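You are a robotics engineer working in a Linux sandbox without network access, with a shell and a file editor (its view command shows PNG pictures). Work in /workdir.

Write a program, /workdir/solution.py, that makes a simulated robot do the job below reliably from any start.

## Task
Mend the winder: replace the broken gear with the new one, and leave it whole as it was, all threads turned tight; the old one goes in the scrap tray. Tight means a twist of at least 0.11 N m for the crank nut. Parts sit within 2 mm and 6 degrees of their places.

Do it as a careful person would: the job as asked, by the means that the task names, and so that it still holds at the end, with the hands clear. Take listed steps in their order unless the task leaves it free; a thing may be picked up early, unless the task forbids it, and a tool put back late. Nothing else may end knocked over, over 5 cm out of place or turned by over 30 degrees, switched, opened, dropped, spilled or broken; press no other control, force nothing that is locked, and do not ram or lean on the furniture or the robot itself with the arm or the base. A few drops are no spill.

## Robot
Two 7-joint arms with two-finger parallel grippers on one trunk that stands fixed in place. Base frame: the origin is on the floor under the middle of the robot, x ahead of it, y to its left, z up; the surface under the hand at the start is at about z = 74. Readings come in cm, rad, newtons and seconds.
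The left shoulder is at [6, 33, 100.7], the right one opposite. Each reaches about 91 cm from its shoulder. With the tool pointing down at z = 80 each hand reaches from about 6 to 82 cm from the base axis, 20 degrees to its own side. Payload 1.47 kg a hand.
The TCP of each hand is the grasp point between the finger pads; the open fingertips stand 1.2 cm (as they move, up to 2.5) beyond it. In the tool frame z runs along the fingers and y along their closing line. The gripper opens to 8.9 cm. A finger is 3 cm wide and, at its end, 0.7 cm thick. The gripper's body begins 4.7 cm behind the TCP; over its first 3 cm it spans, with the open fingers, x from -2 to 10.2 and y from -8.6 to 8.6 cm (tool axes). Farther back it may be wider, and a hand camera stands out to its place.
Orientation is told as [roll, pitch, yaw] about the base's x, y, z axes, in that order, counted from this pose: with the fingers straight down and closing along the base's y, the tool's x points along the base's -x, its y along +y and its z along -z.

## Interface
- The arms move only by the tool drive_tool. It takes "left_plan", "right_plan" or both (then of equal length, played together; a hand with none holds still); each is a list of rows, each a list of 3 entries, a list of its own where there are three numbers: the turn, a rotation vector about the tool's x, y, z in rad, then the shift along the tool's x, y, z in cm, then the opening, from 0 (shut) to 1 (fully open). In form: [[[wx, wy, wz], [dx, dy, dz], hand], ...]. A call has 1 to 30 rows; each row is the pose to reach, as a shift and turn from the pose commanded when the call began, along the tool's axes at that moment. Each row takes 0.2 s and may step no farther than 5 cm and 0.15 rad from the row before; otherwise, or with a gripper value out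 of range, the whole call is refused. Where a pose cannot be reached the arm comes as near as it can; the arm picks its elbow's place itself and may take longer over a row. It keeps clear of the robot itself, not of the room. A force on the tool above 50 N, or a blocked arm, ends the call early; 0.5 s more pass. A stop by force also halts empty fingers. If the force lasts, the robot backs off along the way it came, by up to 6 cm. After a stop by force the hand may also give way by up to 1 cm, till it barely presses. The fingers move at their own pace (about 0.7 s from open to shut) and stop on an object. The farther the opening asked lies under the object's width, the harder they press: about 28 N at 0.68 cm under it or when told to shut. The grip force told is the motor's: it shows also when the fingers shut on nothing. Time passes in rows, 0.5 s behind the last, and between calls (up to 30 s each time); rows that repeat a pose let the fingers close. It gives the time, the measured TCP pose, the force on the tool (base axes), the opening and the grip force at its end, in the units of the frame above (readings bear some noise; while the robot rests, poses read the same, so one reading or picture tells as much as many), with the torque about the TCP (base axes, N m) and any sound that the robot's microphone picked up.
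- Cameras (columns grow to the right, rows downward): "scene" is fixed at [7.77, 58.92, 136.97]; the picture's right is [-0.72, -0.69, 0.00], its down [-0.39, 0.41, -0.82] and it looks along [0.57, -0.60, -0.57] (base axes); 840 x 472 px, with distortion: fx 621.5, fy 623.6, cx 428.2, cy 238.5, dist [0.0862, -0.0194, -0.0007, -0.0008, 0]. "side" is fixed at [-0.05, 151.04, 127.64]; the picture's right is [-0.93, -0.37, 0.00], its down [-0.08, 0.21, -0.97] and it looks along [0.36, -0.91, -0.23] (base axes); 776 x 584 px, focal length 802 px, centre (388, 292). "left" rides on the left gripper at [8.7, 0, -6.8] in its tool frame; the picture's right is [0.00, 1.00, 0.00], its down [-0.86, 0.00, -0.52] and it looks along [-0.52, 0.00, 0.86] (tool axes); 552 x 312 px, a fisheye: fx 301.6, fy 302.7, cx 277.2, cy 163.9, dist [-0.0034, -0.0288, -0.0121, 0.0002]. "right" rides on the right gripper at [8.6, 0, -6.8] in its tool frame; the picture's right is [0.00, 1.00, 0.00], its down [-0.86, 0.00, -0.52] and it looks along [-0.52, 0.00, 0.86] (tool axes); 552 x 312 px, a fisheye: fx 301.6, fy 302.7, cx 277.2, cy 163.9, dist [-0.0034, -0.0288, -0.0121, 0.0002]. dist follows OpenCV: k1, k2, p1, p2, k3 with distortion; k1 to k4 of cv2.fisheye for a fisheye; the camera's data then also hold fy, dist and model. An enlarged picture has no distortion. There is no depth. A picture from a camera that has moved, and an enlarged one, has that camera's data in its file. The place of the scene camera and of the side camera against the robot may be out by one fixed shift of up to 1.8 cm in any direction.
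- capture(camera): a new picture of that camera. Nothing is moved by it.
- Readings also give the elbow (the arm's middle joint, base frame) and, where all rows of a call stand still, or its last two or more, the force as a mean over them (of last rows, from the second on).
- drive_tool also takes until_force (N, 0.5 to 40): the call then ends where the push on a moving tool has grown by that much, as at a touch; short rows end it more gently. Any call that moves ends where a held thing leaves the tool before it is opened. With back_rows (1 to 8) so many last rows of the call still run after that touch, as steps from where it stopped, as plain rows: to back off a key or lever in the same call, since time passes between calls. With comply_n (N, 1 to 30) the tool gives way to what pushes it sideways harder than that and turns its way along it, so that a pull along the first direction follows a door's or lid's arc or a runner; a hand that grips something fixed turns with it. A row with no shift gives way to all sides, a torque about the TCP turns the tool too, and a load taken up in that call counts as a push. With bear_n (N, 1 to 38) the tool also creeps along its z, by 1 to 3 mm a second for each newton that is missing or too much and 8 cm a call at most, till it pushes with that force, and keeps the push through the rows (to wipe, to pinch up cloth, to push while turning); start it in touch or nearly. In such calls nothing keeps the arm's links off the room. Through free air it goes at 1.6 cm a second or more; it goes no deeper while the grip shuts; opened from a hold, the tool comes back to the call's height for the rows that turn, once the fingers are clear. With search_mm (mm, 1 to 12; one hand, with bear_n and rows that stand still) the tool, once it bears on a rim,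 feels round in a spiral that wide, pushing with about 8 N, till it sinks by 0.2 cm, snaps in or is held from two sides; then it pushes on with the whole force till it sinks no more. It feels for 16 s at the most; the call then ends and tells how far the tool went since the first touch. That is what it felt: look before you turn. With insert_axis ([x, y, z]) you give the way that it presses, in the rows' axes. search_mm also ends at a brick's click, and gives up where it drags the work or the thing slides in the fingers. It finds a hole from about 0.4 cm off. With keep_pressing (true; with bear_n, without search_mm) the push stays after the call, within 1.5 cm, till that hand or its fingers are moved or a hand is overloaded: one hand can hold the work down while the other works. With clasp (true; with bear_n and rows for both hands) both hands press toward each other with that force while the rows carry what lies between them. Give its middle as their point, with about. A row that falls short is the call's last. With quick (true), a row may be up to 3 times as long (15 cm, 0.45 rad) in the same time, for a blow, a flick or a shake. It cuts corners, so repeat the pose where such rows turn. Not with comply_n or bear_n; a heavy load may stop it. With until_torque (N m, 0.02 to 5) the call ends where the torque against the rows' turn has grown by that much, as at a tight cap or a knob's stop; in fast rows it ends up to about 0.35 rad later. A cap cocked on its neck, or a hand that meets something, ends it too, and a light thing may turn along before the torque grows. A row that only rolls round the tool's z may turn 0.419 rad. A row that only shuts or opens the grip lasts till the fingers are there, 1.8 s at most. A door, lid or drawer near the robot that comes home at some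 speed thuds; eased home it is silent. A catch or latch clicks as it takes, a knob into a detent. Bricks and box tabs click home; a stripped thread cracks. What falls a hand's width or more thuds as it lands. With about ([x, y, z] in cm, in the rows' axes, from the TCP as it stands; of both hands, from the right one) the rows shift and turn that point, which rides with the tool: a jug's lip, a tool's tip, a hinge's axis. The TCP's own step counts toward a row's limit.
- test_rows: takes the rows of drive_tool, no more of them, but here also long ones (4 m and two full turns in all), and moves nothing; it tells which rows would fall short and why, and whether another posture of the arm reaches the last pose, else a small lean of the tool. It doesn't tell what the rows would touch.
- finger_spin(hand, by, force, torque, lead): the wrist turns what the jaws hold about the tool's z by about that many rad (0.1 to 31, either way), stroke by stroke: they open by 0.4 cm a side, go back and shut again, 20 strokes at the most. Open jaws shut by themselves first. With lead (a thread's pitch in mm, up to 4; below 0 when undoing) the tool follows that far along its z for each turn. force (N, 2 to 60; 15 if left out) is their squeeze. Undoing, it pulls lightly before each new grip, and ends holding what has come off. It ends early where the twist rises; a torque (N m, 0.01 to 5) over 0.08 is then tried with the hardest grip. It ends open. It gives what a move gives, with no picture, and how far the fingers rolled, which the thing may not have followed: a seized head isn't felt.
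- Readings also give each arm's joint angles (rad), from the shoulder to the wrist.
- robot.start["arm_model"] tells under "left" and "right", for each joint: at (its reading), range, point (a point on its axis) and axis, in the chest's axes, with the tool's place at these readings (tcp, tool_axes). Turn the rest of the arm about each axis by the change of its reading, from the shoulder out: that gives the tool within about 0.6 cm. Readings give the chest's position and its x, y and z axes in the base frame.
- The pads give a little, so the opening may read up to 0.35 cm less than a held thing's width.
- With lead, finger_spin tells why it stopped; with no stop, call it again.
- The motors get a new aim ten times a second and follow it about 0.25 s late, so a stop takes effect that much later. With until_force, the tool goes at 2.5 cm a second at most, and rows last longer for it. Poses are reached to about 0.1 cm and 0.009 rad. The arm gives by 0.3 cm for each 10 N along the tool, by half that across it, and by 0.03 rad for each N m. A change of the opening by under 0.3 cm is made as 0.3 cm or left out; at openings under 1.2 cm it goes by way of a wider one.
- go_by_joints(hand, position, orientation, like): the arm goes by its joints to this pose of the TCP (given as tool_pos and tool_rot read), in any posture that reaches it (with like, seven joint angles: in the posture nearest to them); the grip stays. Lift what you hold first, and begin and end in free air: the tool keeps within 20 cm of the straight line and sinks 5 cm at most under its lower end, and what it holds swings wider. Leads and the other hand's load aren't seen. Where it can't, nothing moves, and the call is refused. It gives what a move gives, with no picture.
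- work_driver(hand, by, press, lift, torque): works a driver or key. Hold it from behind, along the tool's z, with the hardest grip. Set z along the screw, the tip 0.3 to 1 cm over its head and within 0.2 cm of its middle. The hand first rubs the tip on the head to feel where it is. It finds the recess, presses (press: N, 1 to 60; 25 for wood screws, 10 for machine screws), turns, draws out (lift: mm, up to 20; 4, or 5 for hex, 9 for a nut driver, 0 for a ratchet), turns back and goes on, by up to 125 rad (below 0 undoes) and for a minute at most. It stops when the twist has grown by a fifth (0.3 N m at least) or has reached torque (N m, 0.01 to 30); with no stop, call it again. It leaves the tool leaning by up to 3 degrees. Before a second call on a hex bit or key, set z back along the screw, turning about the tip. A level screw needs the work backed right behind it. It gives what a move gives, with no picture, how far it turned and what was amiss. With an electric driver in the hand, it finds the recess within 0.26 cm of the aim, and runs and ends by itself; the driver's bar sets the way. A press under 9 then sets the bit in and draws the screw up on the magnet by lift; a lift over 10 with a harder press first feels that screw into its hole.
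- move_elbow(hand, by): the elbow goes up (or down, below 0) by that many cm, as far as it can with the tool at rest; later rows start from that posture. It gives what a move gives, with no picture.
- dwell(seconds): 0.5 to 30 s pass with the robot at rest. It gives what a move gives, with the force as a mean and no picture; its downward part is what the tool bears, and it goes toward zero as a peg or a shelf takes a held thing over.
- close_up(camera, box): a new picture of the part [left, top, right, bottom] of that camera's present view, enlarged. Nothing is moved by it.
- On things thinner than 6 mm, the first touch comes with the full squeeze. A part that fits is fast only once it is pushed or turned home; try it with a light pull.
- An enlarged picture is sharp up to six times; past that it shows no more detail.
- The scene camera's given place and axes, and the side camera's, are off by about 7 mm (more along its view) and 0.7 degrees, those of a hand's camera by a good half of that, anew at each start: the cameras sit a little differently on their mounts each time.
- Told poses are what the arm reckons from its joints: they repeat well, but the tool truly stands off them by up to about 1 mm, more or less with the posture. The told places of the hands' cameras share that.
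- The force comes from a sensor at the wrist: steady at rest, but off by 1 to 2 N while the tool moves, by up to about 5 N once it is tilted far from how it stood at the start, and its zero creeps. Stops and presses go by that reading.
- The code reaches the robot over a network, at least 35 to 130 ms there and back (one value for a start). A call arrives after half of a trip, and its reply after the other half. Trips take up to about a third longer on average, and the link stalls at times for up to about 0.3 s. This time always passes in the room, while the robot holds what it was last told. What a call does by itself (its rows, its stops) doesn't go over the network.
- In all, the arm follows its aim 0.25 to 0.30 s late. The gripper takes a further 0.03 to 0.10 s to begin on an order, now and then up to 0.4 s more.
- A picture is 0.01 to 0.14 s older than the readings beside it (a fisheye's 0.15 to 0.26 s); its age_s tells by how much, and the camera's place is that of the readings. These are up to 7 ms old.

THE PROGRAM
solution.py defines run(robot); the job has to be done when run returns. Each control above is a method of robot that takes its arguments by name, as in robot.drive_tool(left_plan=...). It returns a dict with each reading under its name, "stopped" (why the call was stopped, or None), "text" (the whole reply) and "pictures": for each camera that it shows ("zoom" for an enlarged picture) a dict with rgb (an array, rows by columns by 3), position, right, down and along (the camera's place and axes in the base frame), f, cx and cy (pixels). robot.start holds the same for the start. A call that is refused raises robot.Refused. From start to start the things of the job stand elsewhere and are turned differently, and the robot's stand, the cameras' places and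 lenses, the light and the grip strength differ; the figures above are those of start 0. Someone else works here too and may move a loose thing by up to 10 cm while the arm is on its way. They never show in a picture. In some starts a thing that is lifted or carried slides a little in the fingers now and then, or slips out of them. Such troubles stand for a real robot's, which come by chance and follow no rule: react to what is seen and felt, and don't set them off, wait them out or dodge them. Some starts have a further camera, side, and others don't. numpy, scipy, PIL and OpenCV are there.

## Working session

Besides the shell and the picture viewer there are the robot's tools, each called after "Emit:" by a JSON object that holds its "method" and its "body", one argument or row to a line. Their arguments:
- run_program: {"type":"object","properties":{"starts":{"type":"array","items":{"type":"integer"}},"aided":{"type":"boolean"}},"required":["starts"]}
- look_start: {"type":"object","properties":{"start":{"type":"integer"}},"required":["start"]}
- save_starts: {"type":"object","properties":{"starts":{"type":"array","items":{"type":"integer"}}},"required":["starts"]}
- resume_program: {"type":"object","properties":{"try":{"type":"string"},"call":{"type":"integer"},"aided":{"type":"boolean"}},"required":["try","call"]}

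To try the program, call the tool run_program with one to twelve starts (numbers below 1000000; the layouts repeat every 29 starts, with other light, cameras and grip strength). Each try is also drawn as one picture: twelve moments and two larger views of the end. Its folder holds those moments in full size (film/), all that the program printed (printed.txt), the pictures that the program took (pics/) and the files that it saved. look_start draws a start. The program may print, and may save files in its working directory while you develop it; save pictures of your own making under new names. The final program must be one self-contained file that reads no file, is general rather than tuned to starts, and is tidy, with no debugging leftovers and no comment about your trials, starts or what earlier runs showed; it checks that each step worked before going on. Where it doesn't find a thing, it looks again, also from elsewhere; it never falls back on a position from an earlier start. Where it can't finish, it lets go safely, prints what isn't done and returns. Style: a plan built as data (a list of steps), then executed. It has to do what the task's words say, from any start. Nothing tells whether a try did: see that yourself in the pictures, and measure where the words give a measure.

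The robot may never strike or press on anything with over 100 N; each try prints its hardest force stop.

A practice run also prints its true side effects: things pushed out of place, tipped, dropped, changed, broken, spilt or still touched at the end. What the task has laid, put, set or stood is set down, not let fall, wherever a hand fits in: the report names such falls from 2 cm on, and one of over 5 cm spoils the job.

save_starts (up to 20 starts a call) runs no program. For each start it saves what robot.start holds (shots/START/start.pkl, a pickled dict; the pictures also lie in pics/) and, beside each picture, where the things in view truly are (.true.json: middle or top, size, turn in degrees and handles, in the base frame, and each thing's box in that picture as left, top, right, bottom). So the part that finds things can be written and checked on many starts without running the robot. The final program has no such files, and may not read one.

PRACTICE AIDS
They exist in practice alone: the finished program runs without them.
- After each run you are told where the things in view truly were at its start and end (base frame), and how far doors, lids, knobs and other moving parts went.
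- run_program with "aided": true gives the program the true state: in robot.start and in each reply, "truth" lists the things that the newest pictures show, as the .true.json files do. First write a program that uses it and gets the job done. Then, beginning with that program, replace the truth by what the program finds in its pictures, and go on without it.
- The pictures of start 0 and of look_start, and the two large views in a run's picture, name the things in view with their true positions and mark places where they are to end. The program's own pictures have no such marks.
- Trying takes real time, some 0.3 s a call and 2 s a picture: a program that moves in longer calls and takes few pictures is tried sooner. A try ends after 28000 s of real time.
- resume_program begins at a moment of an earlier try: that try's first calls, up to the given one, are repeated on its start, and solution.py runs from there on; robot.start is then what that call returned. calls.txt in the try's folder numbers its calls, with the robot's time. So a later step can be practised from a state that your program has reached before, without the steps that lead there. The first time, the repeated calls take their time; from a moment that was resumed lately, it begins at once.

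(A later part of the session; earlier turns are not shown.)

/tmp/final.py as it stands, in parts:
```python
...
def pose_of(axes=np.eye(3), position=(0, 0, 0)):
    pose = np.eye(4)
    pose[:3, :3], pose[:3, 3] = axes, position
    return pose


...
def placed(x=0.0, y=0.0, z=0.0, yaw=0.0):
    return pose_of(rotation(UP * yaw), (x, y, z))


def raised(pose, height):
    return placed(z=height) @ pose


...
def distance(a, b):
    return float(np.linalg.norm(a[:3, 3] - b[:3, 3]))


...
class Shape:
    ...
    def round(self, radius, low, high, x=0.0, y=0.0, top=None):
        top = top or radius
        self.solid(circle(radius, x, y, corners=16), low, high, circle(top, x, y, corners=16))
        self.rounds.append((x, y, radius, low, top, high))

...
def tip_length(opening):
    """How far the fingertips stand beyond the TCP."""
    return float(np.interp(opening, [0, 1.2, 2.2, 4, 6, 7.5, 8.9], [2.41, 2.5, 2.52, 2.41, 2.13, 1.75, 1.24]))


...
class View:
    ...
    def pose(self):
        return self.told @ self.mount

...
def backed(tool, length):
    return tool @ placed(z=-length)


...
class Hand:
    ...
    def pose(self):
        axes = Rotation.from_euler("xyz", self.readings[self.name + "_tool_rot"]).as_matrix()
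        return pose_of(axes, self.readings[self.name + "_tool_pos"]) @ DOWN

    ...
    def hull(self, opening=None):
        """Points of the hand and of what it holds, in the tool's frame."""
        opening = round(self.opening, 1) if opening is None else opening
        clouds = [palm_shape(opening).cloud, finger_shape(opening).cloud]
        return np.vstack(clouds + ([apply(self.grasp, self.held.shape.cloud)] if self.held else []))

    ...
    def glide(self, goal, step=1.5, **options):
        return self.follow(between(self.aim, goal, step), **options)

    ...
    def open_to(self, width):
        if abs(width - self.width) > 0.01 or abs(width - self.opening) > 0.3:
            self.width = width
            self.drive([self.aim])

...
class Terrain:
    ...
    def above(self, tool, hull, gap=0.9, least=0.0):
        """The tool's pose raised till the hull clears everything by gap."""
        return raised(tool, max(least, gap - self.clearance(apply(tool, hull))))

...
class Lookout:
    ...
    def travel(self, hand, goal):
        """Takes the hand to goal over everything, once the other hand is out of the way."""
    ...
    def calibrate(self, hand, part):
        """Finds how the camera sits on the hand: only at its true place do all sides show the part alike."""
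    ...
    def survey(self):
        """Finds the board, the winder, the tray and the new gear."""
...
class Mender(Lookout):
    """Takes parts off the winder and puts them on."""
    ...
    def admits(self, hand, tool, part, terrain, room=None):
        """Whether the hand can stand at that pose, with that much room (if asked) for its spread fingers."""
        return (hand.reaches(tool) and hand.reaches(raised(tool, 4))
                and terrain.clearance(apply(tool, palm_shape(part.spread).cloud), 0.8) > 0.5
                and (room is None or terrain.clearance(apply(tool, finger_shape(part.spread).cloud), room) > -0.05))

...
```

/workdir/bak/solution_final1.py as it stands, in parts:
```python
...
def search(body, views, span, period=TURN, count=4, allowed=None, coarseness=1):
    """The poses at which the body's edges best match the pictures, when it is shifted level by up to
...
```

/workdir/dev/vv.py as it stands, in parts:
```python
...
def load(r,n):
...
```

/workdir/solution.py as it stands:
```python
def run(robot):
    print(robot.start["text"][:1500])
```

Emit:
{"method": "resume_program", "body": {
  "try": "057_start1004",
  "call": 83
}}

```text
start 1004: the program ran to its end; ended at 375 s after 0 calls; force stops 0; side effects: winder guard is still touched; picture: runs/061_start1004/film.png
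truly, at the start (base frame, cm): winder base middle [60.2, 15.7, 80.1], turned -101.0 degrees; new gear middle [67.3, -15.5, 76.4], turned 10.0 degrees; gear guard middle [60.0, 14.5, 78.8], turned -101.0 degrees; winder crank middle [58.9, 9.0, 80.7], turned -101.0 degrees; winding cone middle [61.2, 20.2, 83.3], turned -101.0 degrees; crank nut middle [59.3, 10.8, 80.9], turned -101.0 degrees; broken gear middle [59.3, 10.8, 78.3], turned -101.0 degrees; scrap tray top [49.9, -6.4, 75.2], turned -135.0 degrees; scrap tray middle [49.9, -6.4, 75.8], turned 135.0 degrees; winder parts board middle [57.6, 7.3, 74.4], turned -94.0 degrees; lavender soap middle [57.0, 60.0, 75.0], turned -95.0 degrees
truly, at the end (base frame, cm): winder base middle [60.2, 15.7, 80.1], turned -101.0 degrees; new gear middle [67.3, -15.5, 76.4], turned 10.0 degrees; spindle pinion middle [61.2, 20.3, 78.3], turned -101.0 degrees; gear guard middle [60.0, 14.6, 78.8], turned -101.0 degrees; winder crank middle [64.8, -0.8, 76.9], turned -102.0 degrees; winding cone middle [39.8, 16.6, 78.7], turned -101.0 degrees; crank nut middle [52.3, 25.8, 75.5], turned -93.0 degrees; broken gear middle [59.2, 10.9, 78.3], turned -102.0 degrees; scrap tray top [49.9, -6.4, 75.2], turned -135.0 degrees; winder parts board middle [57.6, 7.3, 74.4], turned -94.0 degrees; scrap tray middle [49.9, -6.4, 75.8], turned 135.0 degrees; winder leaflet middle [87.3, 4.0, 87.3], turned -89.0 degrees; lavender soap middle [57.0, 60.0, 75.0], turned -95.0 degrees
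t: 374.9
left_tool_pos: [60.38, 15.41, 81.17]
left_tool_rot: [0.0, 0.0, 2.941]
left_ft_force: [-1.3, 0.6, 2.5]
left_torque: [0.04, 0.03, 0.03]
left_opening: 2.79
left_grasp_force: 0.0
left_joint angles: [0.279, 0.524, 0.037, 1.796, -0.024, 0.822, 0.127]
left_elbow: [24.4, 27.49, 123.49]
right_tool_pos: [43.97, -45.0, 97.71]
right_tool_rot: [0.002, -0.002, -1.046]
right_ft_force: [-0.1, 0.3, 0.3]
right_torque: [-0.05, -0.02, -0.01]
right_opening: 8.87
right_grasp_force: 0.0
right_joint angles: [0.307, -0.293, -0.562, 2.265, -0.171, 1.129, -2.258]
right_elbow: [2.79, -36.9, 130.0]
left joints allow a turn about the tool's z of: [3.665, -3.491]
chest position: [0.01, -0.0, 100.69]
chest axes: [[1.0, 0.0, 0.0001], [0.0, 1.0, 0.0], [-0.0001, 0.0, 1.0]]
```

```bash
cd /workdir; cp bak/solution_final1.py solution.py; python - <<'EOF'
import glob,re
rows=[]
for f in sorted(glob.glob('runs/05[36]_*/log.txt')+glob.glob('runs/040_*/log.txt')+glob.glob('runs/039_*/log.txt')):
    L=open(f).read().split('\n')
    for i,l in enumerate(L):
        if re.search(r'\] +approach .* guard',l):
            seg=L[i:i+30]
            for j,s in enumerate(seg):
                if "until_force': 5" in s:
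                    fit=[x for x in seg[:j] if 'fit ' in x]
                    m=re.search(r'-> \[(.*?)\] \[(.*?)\] F \[(.*?)\]',s)
                    m2=re.search(r'-> \[(.*?)\] \[(.*?)\] F \[(.*?)\]',seg[j+1])
                    fz=re.search(r'fit (\w+).*?\[([\d.\- ]+)\] y',fit[-1]) if fit else None
                    print(f[5:18], fz and (fz.group(1), fz.group(2).split()[-1]), m.group(1), 'F',m.group(3), 'row' in s, '| closed F', m2 and m2.group(3))
                    break
            break
EOF
```

```text
039_start124/ ('winder', '74.79') 55.32, 22.71, 80.93 F -0.5, 0.3, 0.5 False | closed F 0.3, 2.1, 0.5
039_start125/ ('winder', '74.81') 56.78, 11.19, 81.0 F -0.3, -0.2, -0.3 False | closed F -0.3, 0.5, -0.3
039_start126/ ('winder', '74.78') 62.33, 21.51, 80.98 F -0.3, 0.4, 0.1 False | closed F 0.2, 1.5, -0.3
039_start127/ ('winder', '74.81') 58.39, 21.61, 80.94 F 0.0, 0.2, 0.2 False | closed F 0.0, 0.6, 0.2
039_start128/ ('winder', '74.79') 60.55, 9.1, 80.91 F -0.1, -0.1, 0.1 False | closed F -0.1, 0.6, 0.2
039_start129/ ('winder', '74.74') 67.08, 5.81, 80.93 F -0.5, 0.0, 0.3 False | closed F 0.4, 1.4, 0.3
039_start130/ ('winder', '74.79') 62.4, 22.57, 80.88 F 0.2, -0.1, -0.1 False | closed F 0.0, 0.2, 0.0
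039_start131/ ('winder', '74.79') 62.3, 7.66, 80.94 F -0.1, 0.5, 0.4 False | closed F 0.0, 1.0, 0.2
039_start132/ ('winder', '74.80') 60.32, 29.7, 80.95 F 0.2, -0.7, -0.2 False | closed F 0.5, 0.7, 0.1
039_start133/ ('winder', '74.82') 69.59, 15.13, 81.01 F -0.3, -0.5, -0.3 False | closed F -0.3, -0.3, -0.3
039_start134/ ('winder', '74.79') 60.24, 15.68, 80.96 F -0.5, 0.3, -0.1 False | closed F 0.5, 1.1, 0.0
039_start135/ ('winder', '74.80') 59.33, 8.96, 80.97 F -0.4, 0.4, 0.0 False | closed F -0.5, 1.8, 0.0
040_start136/ ('winder', '74.80') 64.85, 11.69, 80.94 F 0.7, -0.7, 0.3 False | closed F 0.5, 0.6, 0.1
040_start137/ ('winder', '74.76') 63.01, 21.9, 80.95 F 0.2, -0.1, 0.3 False | closed F 0.2, 0.3, 0.4
040_start138/ ('winder', '74.76') 64.19, 9.89, 80.92 F 0.1, -0.2, 0.3 False | closed F 0.2, 0.4, -0.5
040_start139/ ('winder', '74.78') 59.6, 20.47, 80.95 F -0.3, 0.9, -0.3 False | closed F 0.1, 2.3, -0.1
040_start140/ ('winder', '74.80') 55.94, 8.74, 80.96 F -0.2, 0.0, 0.1 False | closed F 0.1, 0.6, -0.1
040_start141/ ('winder', '74.82') 54.43, 0.93, 81.02 F 0.1, -0.2, 0.2 False | closed F 0.2, -0.2, 0.2
040_start142/ ('winder', '74.80') 59.99, 21.23, 81.0 F -0.5, 0.1, 0.5 False | closed F -0.6, 1.4, 0.6
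040_start143/ ('winder', '74.82') 71.99, 13.59, 80.95 F 0.6, 0.1, 0.0 False | closed F 0.8, 1.7, 0.0
040_start144/ ('winder', '74.78') 58.55, 3.43, 80.93 F -0.3, 0.2, 0.0 False | closed F -0.4, 0.2, 0.0
040_start145/ ('winder', '74.81') 60.25, 18.31, 80.94 F -0.4, 0.1, -0.3 False | closed F 0.4, 2.6, -0.2
040_start146/ ('winder', '74.78') 63.74, 19.78, 80.99 F 0.4, 0.0, -0.4 False | closed F -1.9, 1.7, 0.2
040_start147/ ('winder', '74.79') 55.06, 20.04, 80.99 F -0.1, 0.2, 0.3 False | closed F -0.1, 0.8, 0.3
053_start172/ ('winder', '74.78') 71.95, 13.89, 80.95 F 0.1, -0.1, -0.4 False | closed F -0.3, 0.2, 0.1
053_start173/ ('winder', '74.81') 58.53, 3.4, 80.97 F 0.1, 0.0, -0.2 False | closed F 0.7, 1.1, 0.1
053_start174/ ('winder', '74.80') 60.33, 18.47, 80.94 F -0.2, 0.2, -0.1 False | closed F 0.8, 1.0, -0.1
053_start175/ ('winder', '74.78') 63.63, 19.76, 80.94 F -0.3, -0.2, 0.3 False | closed F 0.0, 1.0, 0.2
053_start176/ ('winder', '74.79') 55.0, 20.15, 80.92 F 0.0, 0.0, 0.1 False | closed F -0.1, 0.4, 0.2
053_start177/ ('winder', '74.83') 58.05, 12.08, 80.99 F -0.1, 0.4, 0.3 False | closed F 0.0, 0.6, 0.2
053_start178/ ('winder', '74.82') 61.91, 10.39, 80.96 F 0.0, 0.2, 0.5 False | closed F 0.6, 0.6, 0.5
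053_start179/ ('winder', '74.80') 55.22, 5.85, 80.98 F 0.1, -0.2, 0.1 False | closed F -0.2, 0.2, 0.0
053_start180/ ('winder', '74.80') 58.54, 10.14, 81.02 F -0.5, 0.0, -0.4 False | closed F 0.5, 2.0, -0.2
053_start181/ ('winder', '74.81') 62.1, 5.63, 80.98 F 0.6, -0.2, 0.0 False | closed F 0.0, 2.2, 0.0
053_start182/ ('winder', '74.81') 55.34, 22.74, 80.99 F -0.3, 0.7, 0.4 False | closed F 0.0, 1.0, 0.4
053_start183/ ('winder', '74.76') 56.73, 11.04, 80.9 F -0.1, 0.1, 0.7 False | closed F -1.3, 2.9, 0.6
056_start184/ ('winder', '74.78') 62.35, 21.42, 80.98 F 0.1, 0.1, -0.1 False | closed F 0.8, 2.5, -0.2
056_start185/ ('winder', '74.81') 58.39, 21.59, 80.97 F -0.5, 0.3, 0.4 False | closed F -1.3, 2.1, 0.5
056_start186/ ('winder', '74.81') 60.49, 9.11, 80.96 F 0.4, -0.2, 0.5 False | closed F -0.4, 0.3, 1.3
056_start187/ ('winder', '74.82') 67.11, 5.82, 80.98 F 0.5, 0.4, -0.1 False | closed F -0.3, 1.3, 0.6
056_start188/ ('winder', '74.80') 62.49, 22.45, 80.93 F 0.0, -0.4, 0.3 False | closed F 0.8, 1.9, 0.2
056_start189/ ('winder', '74.77') 62.32, 7.73, 80.97 F 0.1, 0.3, 0.0 False | closed F 0.4, 0.4, 0.1
056_start191/ ('winder', '74.84') 69.58, 15.08, 81.06 F -0.2, -0.3, 0.1 False | closed F -1.3, 1.3, 0.0
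056_start192/ ('winder', '74.81') 60.24, 15.53, 81.0 F 0.2, 0.0, -0.2 False | closed F -0.9, 1.6, 0.0
056_start193/ ('winder', '74.80') 59.28, 9.03, 80.94 F 0.1, 0.2, 0.3 False | closed F -0.2, 0.3, 0.3
056_start194/ ('winder', '74.78') 64.82, 11.61, 80.98 F 0.8, 0.4, -0.1 False | closed F 0.8, 1.4, 0.0
056_start195/ ('winder', '74.80') 62.94, 21.94, 80.93 F 0.2, 0.0, 0.7 False | closed F 0.7, 0.4, 0.6
```

```bash
cd /workdir; ls runs/057_start1004/pics | sed -n 1,200p | grep -c png; python - <<'EOF'
from PIL import Image
import glob,json
fs=sorted(glob.glob('/workdir/runs/057_start1004/pics/*_zoom.png'))
for i,f in enumerate(fs[16:24]):
    j=json.load(open(f.replace('.png','.json'))); print(f[-12:], j.get('position'), Image.open(f).size)
ims=[Image.open(f).convert('RGB') for f in fs[19:23]]
W=640
out=Image.new('RGB',(2*W,2*480))
for k,im in enumerate(ims):
    im.thumbnail((W,480)); out.paste(im,((k%2)*W,(k//2)*480))
out.save('/tmp/a.png')
EOF
```

```text
59
090_zoom.png [66.27, 5.95, 85.94] (552, 552)
098_zoom.png [67.0, 8.85, 93.85] (552, 552)
101_zoom.png [68.72, 13.62, 92.23] (552, 552)
109_zoom.png [72.69, 12.4, 101.23] (552, 552)
111_zoom.png [65.97, 26.48, 101.18] (552, 552)
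113_zoom.png [68.64, 13.59, 92.36] (552, 552)
121_zoom.png [57.62, 26.7, 86.32] (552, 552)
128_zoom.png [56.31, 23.15, 95.95] (552, 552)
```

View /tmp/a.png

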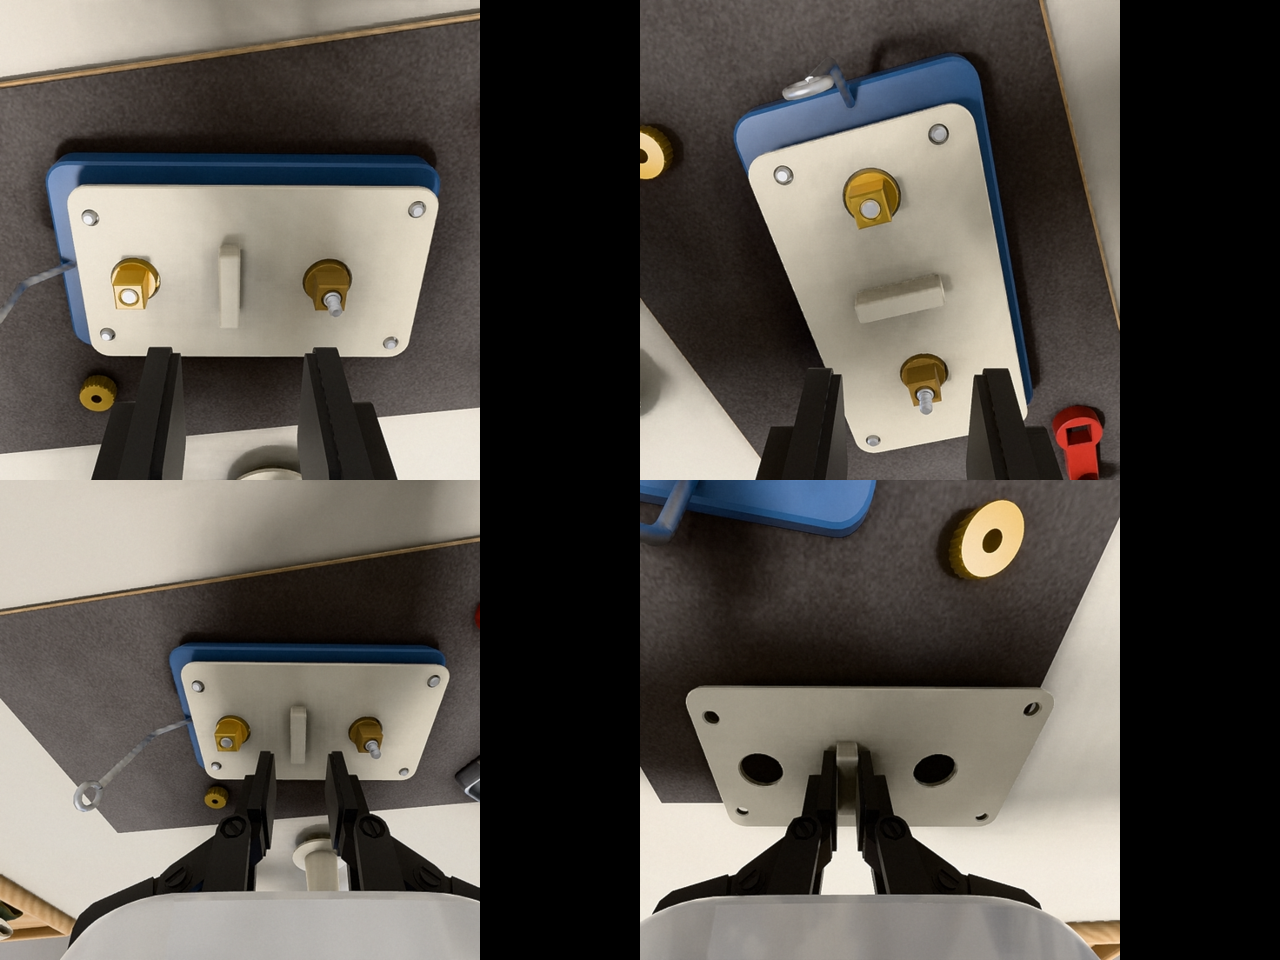

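```bash
cd /workdir; cat > solution.py <<'EOF'
def run(robot):
    print(robot.start["text"][:400])
    robot.close_up(camera="left", box=[196, 120, 356, 280])
    robot.capture(camera="left")
    robot.capture(camera="scene")
    try:
        robot.capture(camera="side")
    except Exception as e: print(e)
EOF
ls runs/061_start1004 runs/061_start1004/film
```

```text
runs/061_start1004:
calls.txt
film
film.png
printed.txt
solution.py

runs/061_start1004/film:
00_0s.png
01_18s.png
02_35s.png
03_53s.png
04_69s.png
05_89s.png
06_96s.png
07_109s.png
08_124s.png
09_260s.png
10_343s.png
11_375s.png
```

Emit:
{"method": "resume_program", "body": {
  "try": "057_start1004",
  "call": 83
}}

```text
start 1004: the program ran to its end; ended at 375 s after 4 calls; force stops 0; side effects: winder guard is still touched; picture: runs/062_start1004/film.png
truly, at the start (base frame, cm): winder base middle [60.2, 15.7, 80.1], turned -101.0 degrees; new gear middle [67.3, -15.5, 76.4], turned 10.0 degrees; gear guard middle [60.0, 14.5, 78.8], turned -101.0 degrees; winder crank middle [58.9, 9.0, 80.7], turned -101.0 degrees; winding cone middle [61.2, 20.2, 83.3], turned -101.0 degrees; crank nut middle [59.3, 10.8, 80.9], turned -101.0 degrees; broken gear middle [59.3, 10.8, 78.3], turned -101.0 degrees; scrap tray top [49.9, -6.4, 75.2], turned -135.0 degrees; scrap tray middle [49.9, -6.4, 75.8], turned 135.0 degrees; winder parts board middle [57.6, 7.3, 74.4], turned -94.0 degrees; lavender soap middle [57.0, 60.0, 75.0], turned -95.0 degrees
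truly, at the end (base frame, cm): winder base middle [60.2, 15.7, 80.1], turned -101.0 degrees; new gear middle [67.3, -15.5, 76.4], turned 10.0 degrees; spindle pinion middle [61.2, 20.3, 78.3], turned -101.0 degrees; gear guard middle [60.0, 14.6, 78.8], turned -101.0 degrees; winder crank middle [64.8, -0.8, 76.9], turned -102.0 degrees; winding cone middle [39.8, 16.6, 78.7], turned -101.0 degrees; crank nut middle [52.3, 25.8, 75.5], turned -93.0 degrees; broken gear middle [59.2, 10.9, 78.3], turned -102.0 degrees; scrap tray top [49.9, -6.4, 75.2], turned -135.0 degrees; winder parts board middle [57.6, 7.3, 74.4], turned -94.0 degrees; scrap tray middle [49.9, -6.4, 75.8], turned 135.0 degrees; winder leaflet middle [87.3, 4.0, 87.3], turned -89.0 degrees; lavender soap middle [57.0, 60.0, 75.0], turned -95.0 degrees
t: 374.9
left_tool_pos: [60.38, 15.41, 81.17]
left_tool_rot: [0.0, 0.0, 2.941]
left_ft_force: [-1.3, 0.6, 2.5]
left_torque: [0.04, 0.03, 0.03]
left_opening: 2.79
left_grasp_force: 0.0
left_joint angles: [0.279, 0.524, 0.037, 1.796, -0.024, 0.822, 0.127]
left_elbow: [24.4, 27.49, 123.49]
right_tool_pos: [43.97, -45.0, 97.71]
right_tool_rot: [0.002, -0.002, -1.046]
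right_ft_force: [-0.1, 0.3, 0.3]
r
```

```bash
cd /workdir; cp bak/solution_final1.py solution.py; ls runs/062_start1004/pics; python - <<'EOF'
from PIL import Image
import glob
fs=sorted(glob.glob('/workdir/runs/062_start1004/pics/*.png'))
fs=[f for f in fs if not f.split('/')[-1].startswith('000')][-4:]
print(fs)
out=Image.new('RGB',(1400,1100))
for k,f in enumerate(fs):
    im=Image.open(f).convert('RGB'); im.thumbnail((700,550)); out.paste(im,((k%2)*700,(k//2)*550))
out.save('/tmp/a.png')
EOF
```

```text
106_zoom.json
106_zoom.png
107_left.json
107_left.png
108_scene.json
108_scene.png
109_side.json
109_side.png
['/workdir/runs/062_start1004/pics/106_zoom.png', '/workdir/runs/062_start1004/pics/107_left.png', '/workdir/runs/062_start1004/pics/108_scene.png', '/workdir/runs/062_start1004/pics/109_side.png']
```

View /tmp/a.png

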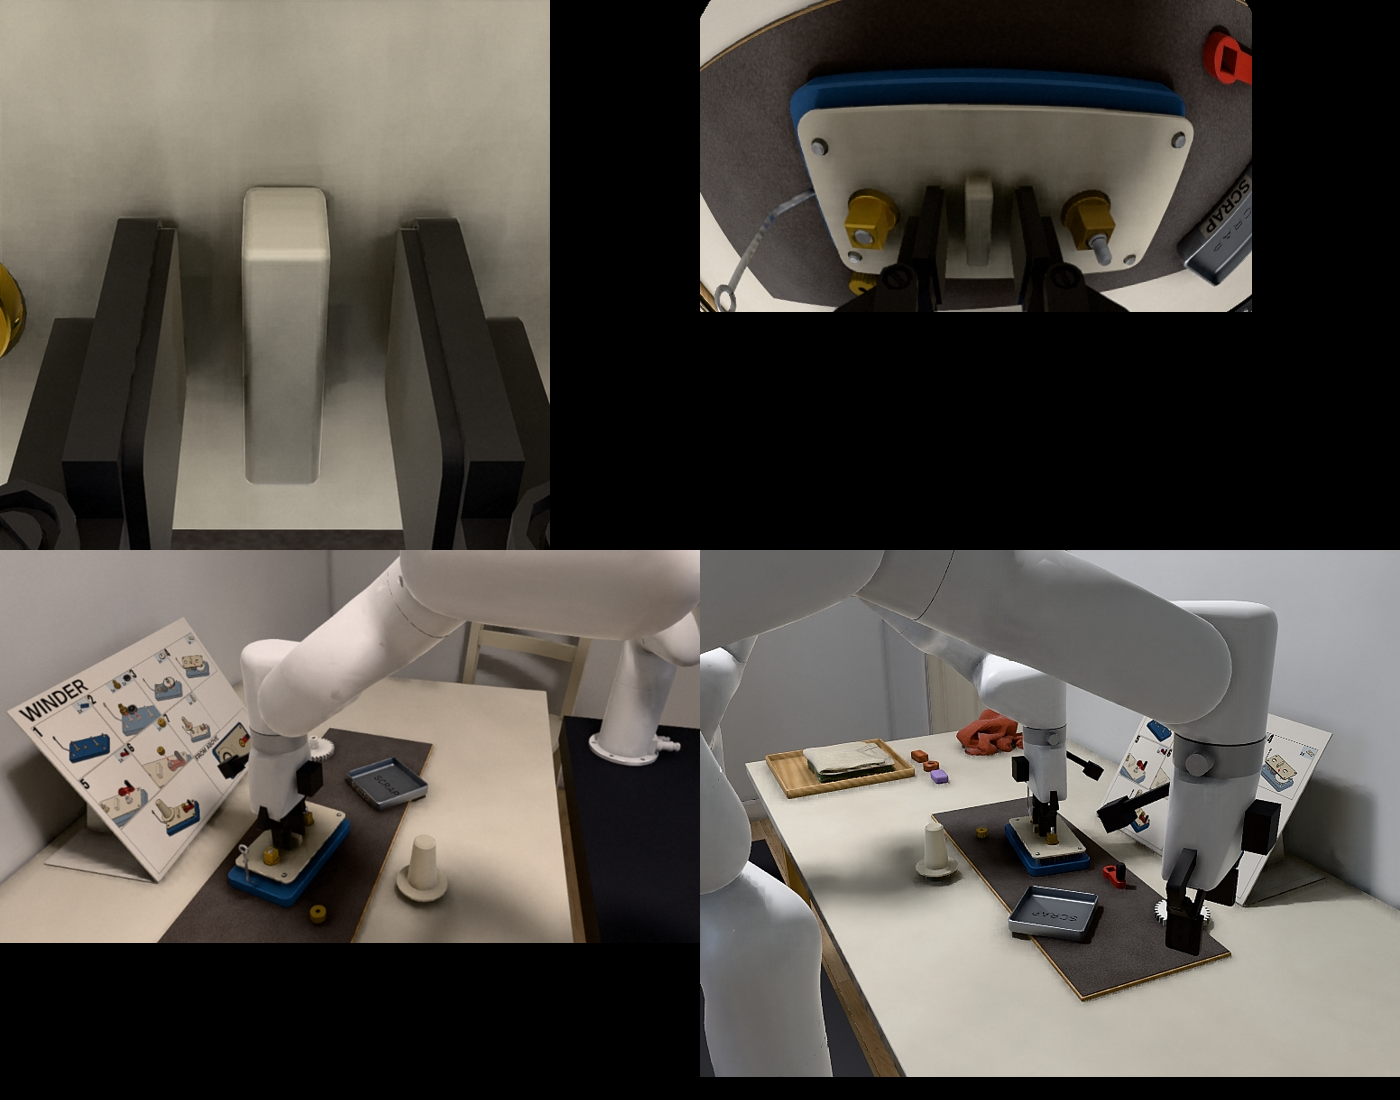

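```bash
cd /workdir; cat > solution.py <<'EOF'
def run(robot):
    o = 2.8 / 8.88
    def go(rows, **k):
        r = robot.drive_tool(left_plan=[[[0, 0, 0], list(s), o] for s in rows], **k)
        print(r["left_tool_pos"], r["left_ft_force"], r["left_torque"], r["left_opening"], (r["stopped"] or "")[:50])
    r = robot.dwell(seconds=1); print(r["left_tool_pos"], r["left_ft_force"], r.get("left_mean force"))
    go([(0, 0, -0.6)] * 3)
    for k in range(14):
        go([(0, 0, 0.1)] * 3)
EOF
```

```text
(no output)
```

Emit:
{"method": "resume_program", "body": {
  "try": "057_start1004",
  "call": 83
}}

```text
start 1004: the program ran to its end; ended at 395 s after 16 calls; force stops 0; side effects: winder guard is still touched; picture: runs/063_start1004/film.png
truly, at the start (base frame, cm): winder base middle [60.2, 15.7, 80.1], turned -101.0 degrees; new gear middle [67.3, -15.5, 76.4], turned 10.0 degrees; gear guard middle [60.0, 14.5, 78.8], turned -101.0 degrees; winder crank middle [58.9, 9.0, 80.7], turned -101.0 degrees; winding cone middle [61.2, 20.2, 83.3], turned -101.0 degrees; crank nut middle [59.3, 10.8, 80.9], turned -101.0 degrees; broken gear middle [59.3, 10.8, 78.3], turned -101.0 degrees; scrap tray top [49.9, -6.4, 75.2], turned -135.0 degrees; scrap tray middle [49.9, -6.4, 75.8], turned 135.0 degrees; winder parts board middle [57.6, 7.3, 74.4], turned -94.0 degrees; lavender soap middle [57.0, 60.0, 75.0], turned -95.0 degrees
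truly, at the end (base frame, cm): winder base middle [60.3, 15.7, 80.1], turned -101.0 degrees; new gear middle [67.3, -15.5, 76.4], turned 10.0 degrees; spindle pinion middle [61.2, 20.3, 78.3], turned -101.0 degrees; gear guard middle [60.0, 14.6, 78.8], turned -101.0 degrees; winder crank middle [64.8, -0.8, 76.9], turned -102.0 degrees; winding cone middle [39.8, 16.6, 78.7], turned -101.0 degrees; crank nut middle [52.4, 25.8, 75.5], turned -93.0 degrees; broken gear middle [59.3, 10.9, 78.3], turned -102.0 degrees; scrap tray top [49.9, -6.4, 75.2], turned -135.0 degrees; winder parts board middle [57.6, 7.3, 74.4], turned -94.0 degrees; scrap tray middle [49.9, -6.4, 75.8], turned 135.0 degrees; winder leaflet middle [87.3, 4.0, 87.3], turned -89.0 degrees; lavender soap middle [57.0, 60.0, 75.0], turned -95.0 degrees
[60.38, 15.41, 81.17] [-1.1, 0.9, 2.7] [-1.08, 0.78, 2.76]
[60.29, 15.4, 81.56] [0.1, 0.2, -1.1] [-0.02, 0.03, 0.01] 2.75 
[60.28, 15.4, 81.46] [0.2, 0.2, -0.9] [-0.03, 0.04, 0.0] 2.75 
[60.29, 15.41, 81.36] [0.4, 0.1, -0.8] [-0.01, 0.07, 0.0] 2.75 
[60.29, 15.39, 81.25] [0.0, 0.0, -0.3] [0.0, 0.02, 0.0] 2.75 
[60.27, 15.39, 81.19] [0.1, -0.1, 0.0] [0.01, 0.01, 0.01] 2.75 
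[60.27, 15.39, 81.18] [-0.3, 0.2, 2.0] [0.0, 0.0, 0.03] 2.75 
[60.27, 15.38, 81.18] [-1.4, 0.6, 4.0] [0.02, 0.0, 0.03] 2.79 
[60.27, 15.38, 81.18] [-2.7, 0.8, 5.5] [0.04, -0.03, 0.02] 2.79 
[60.27, 15.38, 81.18] [-3.4, 1.1, 7.4] [0.07, 0.02, 0.03] 2.79 
[60.28, 15.38, 81.18] [-4.7, 1.5, 9.0] [0.05, -0.01, 0.01] 2.79 
[60.28, 15.38, 81.18] [-5.3, 2.0, 10.9] [0.04, 0.05, 0.02] 2.79 
[60.28, 15.37, 81.17] [-6.5, 2.1, 12.5] [0.08, 0.04, 0.01] 2.79 
[60.29, 15.37, 81.17] [-7.4, 2.5, 14.6] [0.07, 0.07, 0.03] 2.79 
[60.29, 15.36, 81.17] [-8.3, 2.8, 16.1] [0.1, 0.1, 0.03] 2.79 
[60.31, 15.39, 81.17] [-8.3, 2.3, 17.3] [0.03, 0.13, 0.04] 2.86
```

```bash
cd /workdir; cat > solution.py <<'EOF'
def run(robot):
    o = 2.8 / 8.88
    def go(rows, turn=(0, 0, 0), show=False, **k):
        r = robot.drive_tool(left_plan=[[list(turn), list(s), o] for s in rows], **k)
        if show: print(r["left_tool_pos"], r["left_tool_rot"], r["left_ft_force"], r["left_torque"], r["left_opening"], (r["stopped"] or "")[:50])
    def probe():
        go([(0, 0, 0.08 * k) for k in range(1, 25)], show=True, until_force=3)
        go([(0, 0, -0.9)] * 2)
    go([(0, 0, -0.6)] * 3)
    for shift, turn in [((0, 0, 0), 0), ((0.3, 0, 0), 0), ((-0.6, 0, 0), 0), ((0.3, 0.25, 0), 0), ((0, -0.5, 0), 0), ((0, 0.25, 0), 0.06), ((0, 0, 0), -0.12), ((1.5, 0, 0), 0.06), ((-3, 0, 0), 0)]:
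        go([shift] * 2, (0, 0, turn)); probe()
EOF
```

```text
(no output)
```

Emit:
{"method": "resume_program", "body": {
  "try": "057_start1004",
  "call": 83
}}

```text
start 1004: the program ran to its end; ended at 425 s after 28 calls; force stops 0; side effects: none; picture: runs/064_start1004/film.png
truly, at the start (base frame, cm): winder base middle [60.2, 15.7, 80.1], turned -101.0 degrees; new gear middle [67.3, -15.5, 76.4], turned 10.0 degrees; gear guard middle [60.0, 14.5, 78.8], turned -101.0 degrees; winder crank middle [58.9, 9.0, 80.7], turned -101.0 degrees; winding cone middle [61.2, 20.2, 83.3], turned -101.0 degrees; crank nut middle [59.3, 10.8, 80.9], turned -101.0 degrees; broken gear middle [59.3, 10.8, 78.3], turned -101.0 degrees; scrap tray top [49.9, -6.4, 75.2], turned -135.0 degrees; scrap tray middle [49.9, -6.4, 75.8], turned 135.0 degrees; winder parts board middle [57.6, 7.3, 74.4], turned -94.0 degrees; lavender soap middle [57.0, 60.0, 75.0], turned -95.0 degrees
truly, at the end (base frame, cm): winder base middle [60.2, 15.7, 80.1], turned -101.0 degrees; new gear middle [67.3, -15.5, 76.4], turned 10.0 degrees; spindle pinion middle [61.2, 20.3, 78.3], turned -101.0 degrees; gear guard middle [60.0, 14.6, 78.8], turned -101.0 degrees; winder crank middle [64.8, -0.8, 76.9], turned -102.0 degrees; winding cone middle [39.8, 16.6, 78.7], turned -101.0 degrees; crank nut middle [52.3, 25.8, 75.5], turned -93.0 degrees; broken gear middle [59.2, 10.9, 78.3], turned -102.0 degrees; scrap tray top [49.9, -6.4, 75.2], turned -135.0 degrees; winder parts board middle [57.6, 7.3, 74.4], turned -94.0 degrees; scrap tray middle [49.9, -6.4, 75.8], turned 135.0 degrees; winder leaflet middle [87.3, 4.0, 87.3], turned -89.0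 degrees; lavender soap middle [57.0, 60.0, 75.0], turned -95.0 degrees
[60.36, 15.43, 81.19] [0.002, -0.001, 2.941] [0.4, 0.1, -0.3] [-0.02, 0.02, 0.0] 2.75 stopped in row 7 (left hand): the force on the too
[60.64, 15.34, 81.16] [0.002, -0.001, 2.941] [0.2, 0.5, -0.3] [-0.06, 0.03, 0.0] 2.75 stopped in row 16 (left hand): the force on the to
[60.06, 15.5, 81.16] [0.002, -0.001, 2.941] [-0.4, 0.2, 0.5] [-0.02, -0.04, 0.02] 2.75 stopped in row 14 (left hand): the force on the to
[60.23, 15.19, 81.16] [0.002, -0.001, 2.941] [0.4, 0.0, -0.1] [0.02, 0.1, 0.01] 2.75 stopped in row 15 (left hand): the force on the to
[60.41, 15.65, 81.18] [0.002, -0.001, 2.941] [-0.1, 0.5, 0.1] [-0.04, 0.03, 0.01] 2.75 stopped in row 15 (left hand): the force on the to
[60.34, 15.42, 81.16] [0.002, -0.002, 2.876] [0.4, 0.3, 0.2] [-0.01, 0.09, 0.01] 2.75 stopped in row 15 (left hand): the force on the to
[60.34, 15.42, 81.15] [0.002, -0.002, 2.997] [0.1, 0.3, -0.1] [-0.01, 0.04, 0.01] 2.75 stopped in row 15 (left hand): the force on the to
[61.8, 15.19, 81.17] [0.002, -0.002, 2.937] [0.0, 0.7, 0.3] [-0.09, 0.03, 0.01] 2.75 stopped in row 15 (left hand): the force on the to
[58.87, 15.79, 81.15] [0.002, -0.002, 2.937] [-0.1, 0.1, 0.2] [0.0, 0.02, 0.0] 2.75 stopped in row 15 (left hand): the force on the to
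```

```bash
cd /workdir; for s in 053_start183 053_start180 040_start139; do grep -n -A8 -m1 -E '\] +approach .* guard' runs/$s/log.txt | grep "until_force': 5" | cut -c1-160; done; cat > solution.py <<'EOF'
def run(robot):
    o = 2.8 / 8.88
    def go(rows, turn=(0, 0, 0), show=False, **k):
        r = robot.drive_tool(left_plan=[[list(turn), list(s), o] for s in rows], **k)
        if show: print(r["left_tool_pos"], r["left_tool_rot"], r["left_ft_force"], r["left_torque"], r["left_opening"], (r["stopped"] or "")[:50])
    def probe():
        go([(0, 0, 0.08 * k) for k in range(1, 25)], show=True, until_force=3)
        go([(0, 0, -0.9)] * 2)
    go([(0, 0, -0.6)] * 3)
    for shift, turn in [((0, 0, 0), 0), ((1.5, 0, 0), 0)]:
        go([shift] * 2, (0, 0, turn)); probe()
EOF
```

```text
183-[ 85   386]   . l drive 11 {'until_force': 5} -> [56.73, 11.04, 80.9] [0.0, -0.001, -2.725] F [-0.1, 0.1, 0.7] T [-0.02, 0.0, 0.01] o 2.81 J [0.3, 0.5, 0.1,
204-[ 99   435]   . l drive 11 {'until_force': 5} -> [58.54, 10.14, 81.02] [0.002, 0.0, 2.929] F [-0.5, 0.0, -0.4] T [-0.01, -0.08, 0.0] o 2.75 J [0.3, 0.5, 0.1
173-[ 76   358]   . l drive 10 {'until_force': 5} -> [59.6, 20.47, 80.95] [0.0, -0.003, -2.973] F [-0.3, 0.9, -0.3] T [-0.14, -0.03, 0.0] o 2.81 J [0.3, 0.5, -0
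```

Emit:
{"method": "resume_program", "body": {
  "try": "053_start183",
  "call": 85
}}

```text
start 183: the program ran to its end; ended at 397 s after 7 calls; force stops 0; side effects: none; picture: runs/065_start183/film.png
truly, at the start (base frame, cm): winder base middle [56.7, 11.2, 80.1], turned -66.0 degrees; new gear middle [64.2, -15.5, 76.4], turned -19.0 degrees; gear guard middle [57.1, 10.2, 78.8], turned -66.0 degrees; winder crank middle [59.4, 5.1, 80.7], turned -66.0 degrees; winding cone middle [54.8, 15.5, 83.3], turned -66.0 degrees; crank nut middle [58.7, 6.7, 80.9], turned -66.0 degrees; broken gear middle [58.7, 6.7, 78.3], turned -66.0 degrees; scrap tray top [50.7, -15.2, 75.2], turned -6.0 degrees; scrap tray middle [50.7, -15.2, 75.8], turned -96.0 degrees; winder parts board middle [58.1, 5.4, 74.4], turned -96.0 degrees; lavender soap middle [57.0, 60.0, 75.0], turned -95.0 degrees
truly, at the end (base frame, cm): winder base middle [56.7, 11.3, 80.1], turned -66.0 degrees; new gear middle [64.2, -15.5, 76.4], turned -19.0 degrees; spindle pinion middle [54.8, 15.5, 78.3], turned -66.0 degrees; gear guard middle [57.2, 10.2, 78.8], turned -66.0 degrees; winder crank middle [51.4, -2.4, 76.9], turned -66.0 degrees; winding cone middle [40.7, 10.6, 78.7], turned -66.0 degrees; crank nut middle [67.1, 14.1, 75.5], turned -94.0 degrees; broken gear middle [58.7, 6.8, 78.3], turned -66.0 degrees; scrap tray top [50.7, -15.2, 75.2], turned -6.0 degrees; winder parts board middle [58.1, 5.4, 74.4], turned -96.0 degrees; scrap tray middle [50.7, -15.2, 75.8], turned -96.0 degrees; winder leaflet middle [86.7, 1.0, 87.3], turned -89.0 degrees
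[56.75, 11.02, 80.78] [0.0, -0.002, -2.725] [0.0, 0.7, 1.1] [-0.09, 0.0, 0.02] 2.81 stopped in row 12 (left hand): the force on the to
[58.07, 11.69, 80.78] [0.0, -0.002, -2.725] [0.2, -0.1, 0.8] [0.03, 0.03, 0.02] 2.81 stopped in row 15 (left hand): the force on the to
```

Emit:
{"method": "resume_program", "body": {
  "try": "053_start180",
  "call": 99
}}

```text
start 180: the program ran to its end; ended at 447 s after 7 calls; force stops 0; side effects: none; picture: runs/066_start180/film.png
truly, at the start (base frame, cm): winder base middle [58.6, 10.3, 80.1], turned -102.0 degrees; new gear middle [67.0, -15.4, 76.4], turned -51.0 degrees; spindle pinion middle [59.6, 14.9, 78.3], turned -102.0 degrees; gear guard middle [58.4, 9.2, 78.8], turned -102.0 degrees; winder crank middle [57.2, 3.7, 80.7], turned -102.0 degrees; winding cone middle [59.6, 14.9, 83.3], turned -102.0 degrees; crank nut middle [57.6, 5.5, 80.9], turned -102.0 degrees; broken gear middle [57.6, 5.5, 78.3], turned -102.0 degrees; scrap tray top [51.3, -11.7, 75.2], turned -4.0 degrees; scrap tray middle [51.3, -11.7, 75.8], turned -94.0 degrees; winder parts board middle [58.1, 9.1, 74.4], turned -94.0 degrees
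truly, at the end (base frame, cm): winder base middle [58.6, 10.3, 80.1], turned -102.0 degrees; new gear middle [67.0, -15.4, 76.4], turned -51.0 degrees; spindle pinion middle [59.6, 14.9, 78.3], turned -102.0 degrees; gear guard middle [58.4, 9.2, 78.8], turned -102.0 degrees; winder crank middle [61.7, -6.8, 76.9], turned -103.0 degrees; winding cone middle [40.8, 10.6, 78.7], turned -103.0 degrees; crank nut middle [68.7, 8.7, 75.5], turned 91.0 degrees; broken gear middle [57.6, 5.5, 78.3], turned -102.0 degrees; scrap tray top [51.3, -11.7, 75.2], turned -4.0 degrees; winder parts board middle [58.1, 9.1, 74.4], turned -94.0 degrees; scrap tray middle [51.3, -11.7, 75.8], turned -94.0 degrees; winder leaflet middle [85.8, 14.5, 87.3], turned -87.0 degrees
[58.55, 10.14, 80.75] [0.002, 0.0, 2.929] [-0.7, -0.2, 0.4] [0.07, -0.05, 0.01] 2.75 stopped in row 14 (left hand): the force on the to
[60.03, 9.87, 80.75] [0.002, 0.0, 2.929] [-0.4, 0.2, 0.2] [0.0, -0.03, 0.01] 2.75 stopped in row 15 (left hand): the force on the to
```

Emit:
{"method": "resume_program", "body": {
  "try": "040_start139",
  "call": 76
}}

```text
start 139: the program ran to its end; ended at 370 s after 7 calls; force stops 0; side effects: none; picture: runs/067_start139/film.png
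truly, at the start (base frame, cm): winder base middle [59.5, 20.6, 80.1], turned -80.0 degrees; new gear middle [67.4, -10.1, 76.4], turned 32.0 degrees; gear guard middle [59.7, 19.5, 78.8], turned -80.0 degrees; winder crank middle [60.6, 13.9, 80.7], turned -80.0 degrees; winding cone middle [58.7, 25.2, 83.3], turned -80.0 degrees; crank nut middle [60.3, 15.7, 80.9], turned -80.0 degrees; broken gear middle [60.3, 15.7, 78.3], turned -80.0 degrees; scrap tray top [48.6, -4.2, 75.2], turned -109.0 degrees; scrap tray middle [48.6, -4.2, 75.8], turned 161.0 degrees; winder parts board middle [58.8, 9.1, 74.4], turned -92.0 degrees; lavender soap middle [57.0, 65.0, 75.0], turned -95.0 degrees; cedar ring middle [58.0, 73.0, 74.8], turned 90.0 degrees; folded jumper middle [40.4, 80.5, 78.3], turned -89.0 degrees; folded jumper middle [41.0, 81.3, 75.8], turned -91.0 degrees
truly, at the end (base frame, cm): winder base middle [59.5, 20.6, 80.1], turned -80.0 degrees; new gear middle [67.4, -10.1, 76.4], turned 32.0 degrees; spindle pinion middle [58.7, 25.2, 78.3], turned -80.0 degrees; gear guard middle [59.7, 19.5, 78.8], turned -80.0 degrees; winder crank middle [49.3, 17.3, 76.9], turned -93.0 degrees; winding cone middle [62.1, 36.9, 79.5], turned -80.0 degrees; crank nut middle [69.5, 20.5, 75.5], turned -74.0 degrees; broken gear middle [60.3, 15.8, 78.3], turned -80.0 degrees; scrap tray top [48.6, -4.2, 75.2], turned -109.0 degrees; winder parts board middle [58.8, 9.1, 74.4], turned -92.0 degrees; winder leaflet middle [86.5, 12.1, 87.3], turned -94.0 degrees; scrap tray middle [48.6, -4.2, 75.8], turned 161.0 degrees; lavender soap middle [57.0, 65.0, 75.0], turned -95.0 degrees
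[59.57, 20.5, 80.74] [0.0, -0.003, -2.972] [-0.4, 0.9, 0.2] [-0.14, -0.03, 0.0] 2.81 stopped in row 14 (left hand): the force on the to
[61.04, 20.71, 80.75] [0.0, -0.003, -2.972] [-0.1, 0.8, 0.0] [-0.11, 0.02, -0.01] 2.81 stopped in row 15 (left hand): the force on the to
```

```bash
cd /workdir; cat src/[a-z]_*.py > solution.py; cat >> solution.py <<'EOF'

def run(robot):
    now = robot.start
    class H(Hand):
        def __init__(self, name):
            self.robot, self.name, self.readings = robot, name, now
            self.aim, self.width = self.pose, 2.8
            self.held = None; self.missed = []
    h = H("left")
    x, y, _ = h.pose[:3, 3]
    spots = [(x + 2, y + 14), (x - 20, y + 14)] if y < 18 else [(x + 2, y - 18), (x - 20, y - 2)]
    for sx, sy in spots:
        h.glide(raised(h.aim, 92 - h.aim[2, 3]))
        h.glide(pose_of(h.aim[:3, :3], (sx, sy, 92)))
        h.glide(pose_of(h.aim[:3, :3], (sx, sy, 78.6)), until_force=5)
        h.glide(raised(h.aim, -2.8), 0.1, until_force=3)
        print(h.pose[:3, 3], h.force, h.opening)
EOF
```

```text
(no output)
```

Emit:
{"method": "resume_program", "body": {
  "try": "057_start1004",
  "call": 83
}}

```text
start 1004: the program ran to its end; ended at 402 s after 8 calls; force stops 0; side effects: none; picture: runs/068_start1004/film.png
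truly, at the start (base frame, cm): winder base middle [60.2, 15.7, 80.1], turned -101.0 degrees; new gear middle [67.3, -15.5, 76.4], turned 10.0 degrees; gear guard middle [60.0, 14.5, 78.8], turned -101.0 degrees; winder crank middle [58.9, 9.0, 80.7], turned -101.0 degrees; winding cone middle [61.2, 20.2, 83.3], turned -101.0 degrees; crank nut middle [59.3, 10.8, 80.9], turned -101.0 degrees; broken gear middle [59.3, 10.8, 78.3], turned -101.0 degrees; scrap tray top [49.9, -6.4, 75.2], turned -135.0 degrees; scrap tray middle [49.9, -6.4, 75.8], turned 135.0 degrees; winder parts board middle [57.6, 7.3, 74.4], turned -94.0 degrees; lavender soap middle [57.0, 60.0, 75.0], turned -95.0 degrees
truly, at the end (base frame, cm): winder base middle [60.2, 15.7, 80.1], turned -101.0 degrees; new gear middle [67.3, -15.5, 76.4], turned 10.0 degrees; spindle pinion middle [61.2, 20.3, 78.3], turned -101.0 degrees; gear guard middle [60.0, 14.6, 78.8], turned -102.0 degrees; winder crank middle [64.8, -0.8, 76.9], turned -102.0 degrees; winding cone middle [39.8, 16.6, 78.7], turned -101.0 degrees; crank nut middle [52.3, 25.8, 75.5], turned -93.0 degrees; broken gear middle [59.2, 10.9, 78.3], turned -102.0 degrees; scrap tray top [49.9, -6.4, 75.2], turned -135.0 degrees; winder parts board middle [57.6, 7.3, 74.4], turned -94.0 degrees; lavender soap middle [57.0, 60.0, 75.0], turned -95.0 degrees; scrap tray middle [49.9, -6.4, 75.8], turned 135.0 degrees; cedar ring middle [58.0, 68.0, 74.8], turned 90.0 degrees
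[62.45 29.4  83.1 ] [-0.1  0.7 -0.2] 2.75
[40.47 29.48 76.77] [ 0.2  0.4 -0.1] 2.75
```

Emit:
{"method": "resume_program", "body": {
  "try": "040_start139",
  "call": 76
}}

```text
start 139: the program ran to its end; ended at 391 s after 8 calls; force stops 0; side effects: none; picture: runs/069_start139/film.png
truly, at the start (base frame, cm): winder base middle [59.5, 20.6, 80.1], turned -80.0 degrees; new gear middle [67.4, -10.1, 76.4], turned 32.0 degrees; gear guard middle [59.7, 19.5, 78.8], turned -80.0 degrees; winder crank middle [60.6, 13.9, 80.7], turned -80.0 degrees; winding cone middle [58.7, 25.2, 83.3], turned -80.0 degrees; crank nut middle [60.3, 15.7, 80.9], turned -80.0 degrees; broken gear middle [60.3, 15.7, 78.3], turned -80.0 degrees; scrap tray top [48.6, -4.2, 75.2], turned -109.0 degrees; scrap tray middle [48.6, -4.2, 75.8], turned 161.0 degrees; winder parts board middle [58.8, 9.1, 74.4], turned -92.0 degrees; lavender soap middle [57.0, 65.0, 75.0], turned -95.0 degrees; cedar ring middle [58.0, 73.0, 74.8], turned 90.0 degrees; folded jumper middle [40.4, 80.5, 78.3], turned -89.0 degrees; folded jumper middle [41.0, 81.3, 75.8], turned -91.0 degrees
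truly, at the end (base frame, cm): winder base middle [59.5, 20.6, 80.1], turned -80.0 degrees; new gear middle [67.4, -10.1, 76.4], turned 32.0 degrees; spindle pinion middle [58.7, 25.2, 78.3], turned -80.0 degrees; gear guard middle [59.7, 19.5, 78.8], turned -80.0 degrees; winder crank middle [49.3, 17.3, 76.9], turned -93.0 degrees; winding cone middle [62.1, 36.9, 79.5], turned -80.0 degrees; crank nut middle [69.5, 20.5, 75.5], turned -74.0 degrees; broken gear middle [60.3, 15.8, 78.3], turned -80.0 degrees; scrap tray top [48.6, -4.2, 75.2], turned -109.0 degrees; winder parts board middle [58.8, 9.1, 74.4], turned -92.0 degrees; scrap tray middle [48.6, -4.2, 75.8], turned 161.0 degrees
[61.57  2.45 77.29] [-0.1  0.7  0.2] 2.81
[39.61 18.53 76.48] [-0.1  0.8 -0.2] 2.81
```

```bash
cd /workdir; cat > dev/height.py <<'EOF'

_fit0 = fit
_Z = []
def fit(b, views, others=(), *a, **k):
    r = _fit0(b, views, others, *a, **k)
    if "mount" in k: _Z.append(round(float(b.pose[2, 3]), 2))
    return r
def run(robot):
    m = Mender(robot); m.survey(); b = m.bench; out = []
    for hand in m.hands:
        if not hand.calibrated: m.calibrate(hand, b.base)
        hand.open_to(2.8)
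        terrain = b.terrain(); n = 0; last = None
        for spot in b.spots(b.parts["nut"]):
            if last is not None and distance(spot, last) < 22: continue
            for yaw in np.arange(0, TURN, TURN / 8):
                tool = placed(*spot[:3, 3], yaw) @ backed(DOWN, tip_length(2.8))
                if m.admits(hand, tool, b.parts["nut"], terrain, 0.8): break
            else: continue
            m.travel(hand, terrain.above(raised(tool, 2), hand.hull()))
            hand.glide(raised(tool, 0.9), until_force=4)
            hand.glide(raised(tool, -1.0), 0.1, until_force=3)
            out.append(f"{hand.name[0]} ({spot[0,3]:.0f},{spot[1,3]:.0f},{spot[2,3]:.2f}) {hand.pose[2,3]-tool[2,3]:+.2f}")
            hand.glide(raised(hand.aim, 3)); n += 1; last = spot
            if n == 2: break
    print("free z", _Z, "|", "  ".join(out))
EOF
cat src/[a-z]_*.py dev/height.py > solution.py
```

```text
(no output)
```

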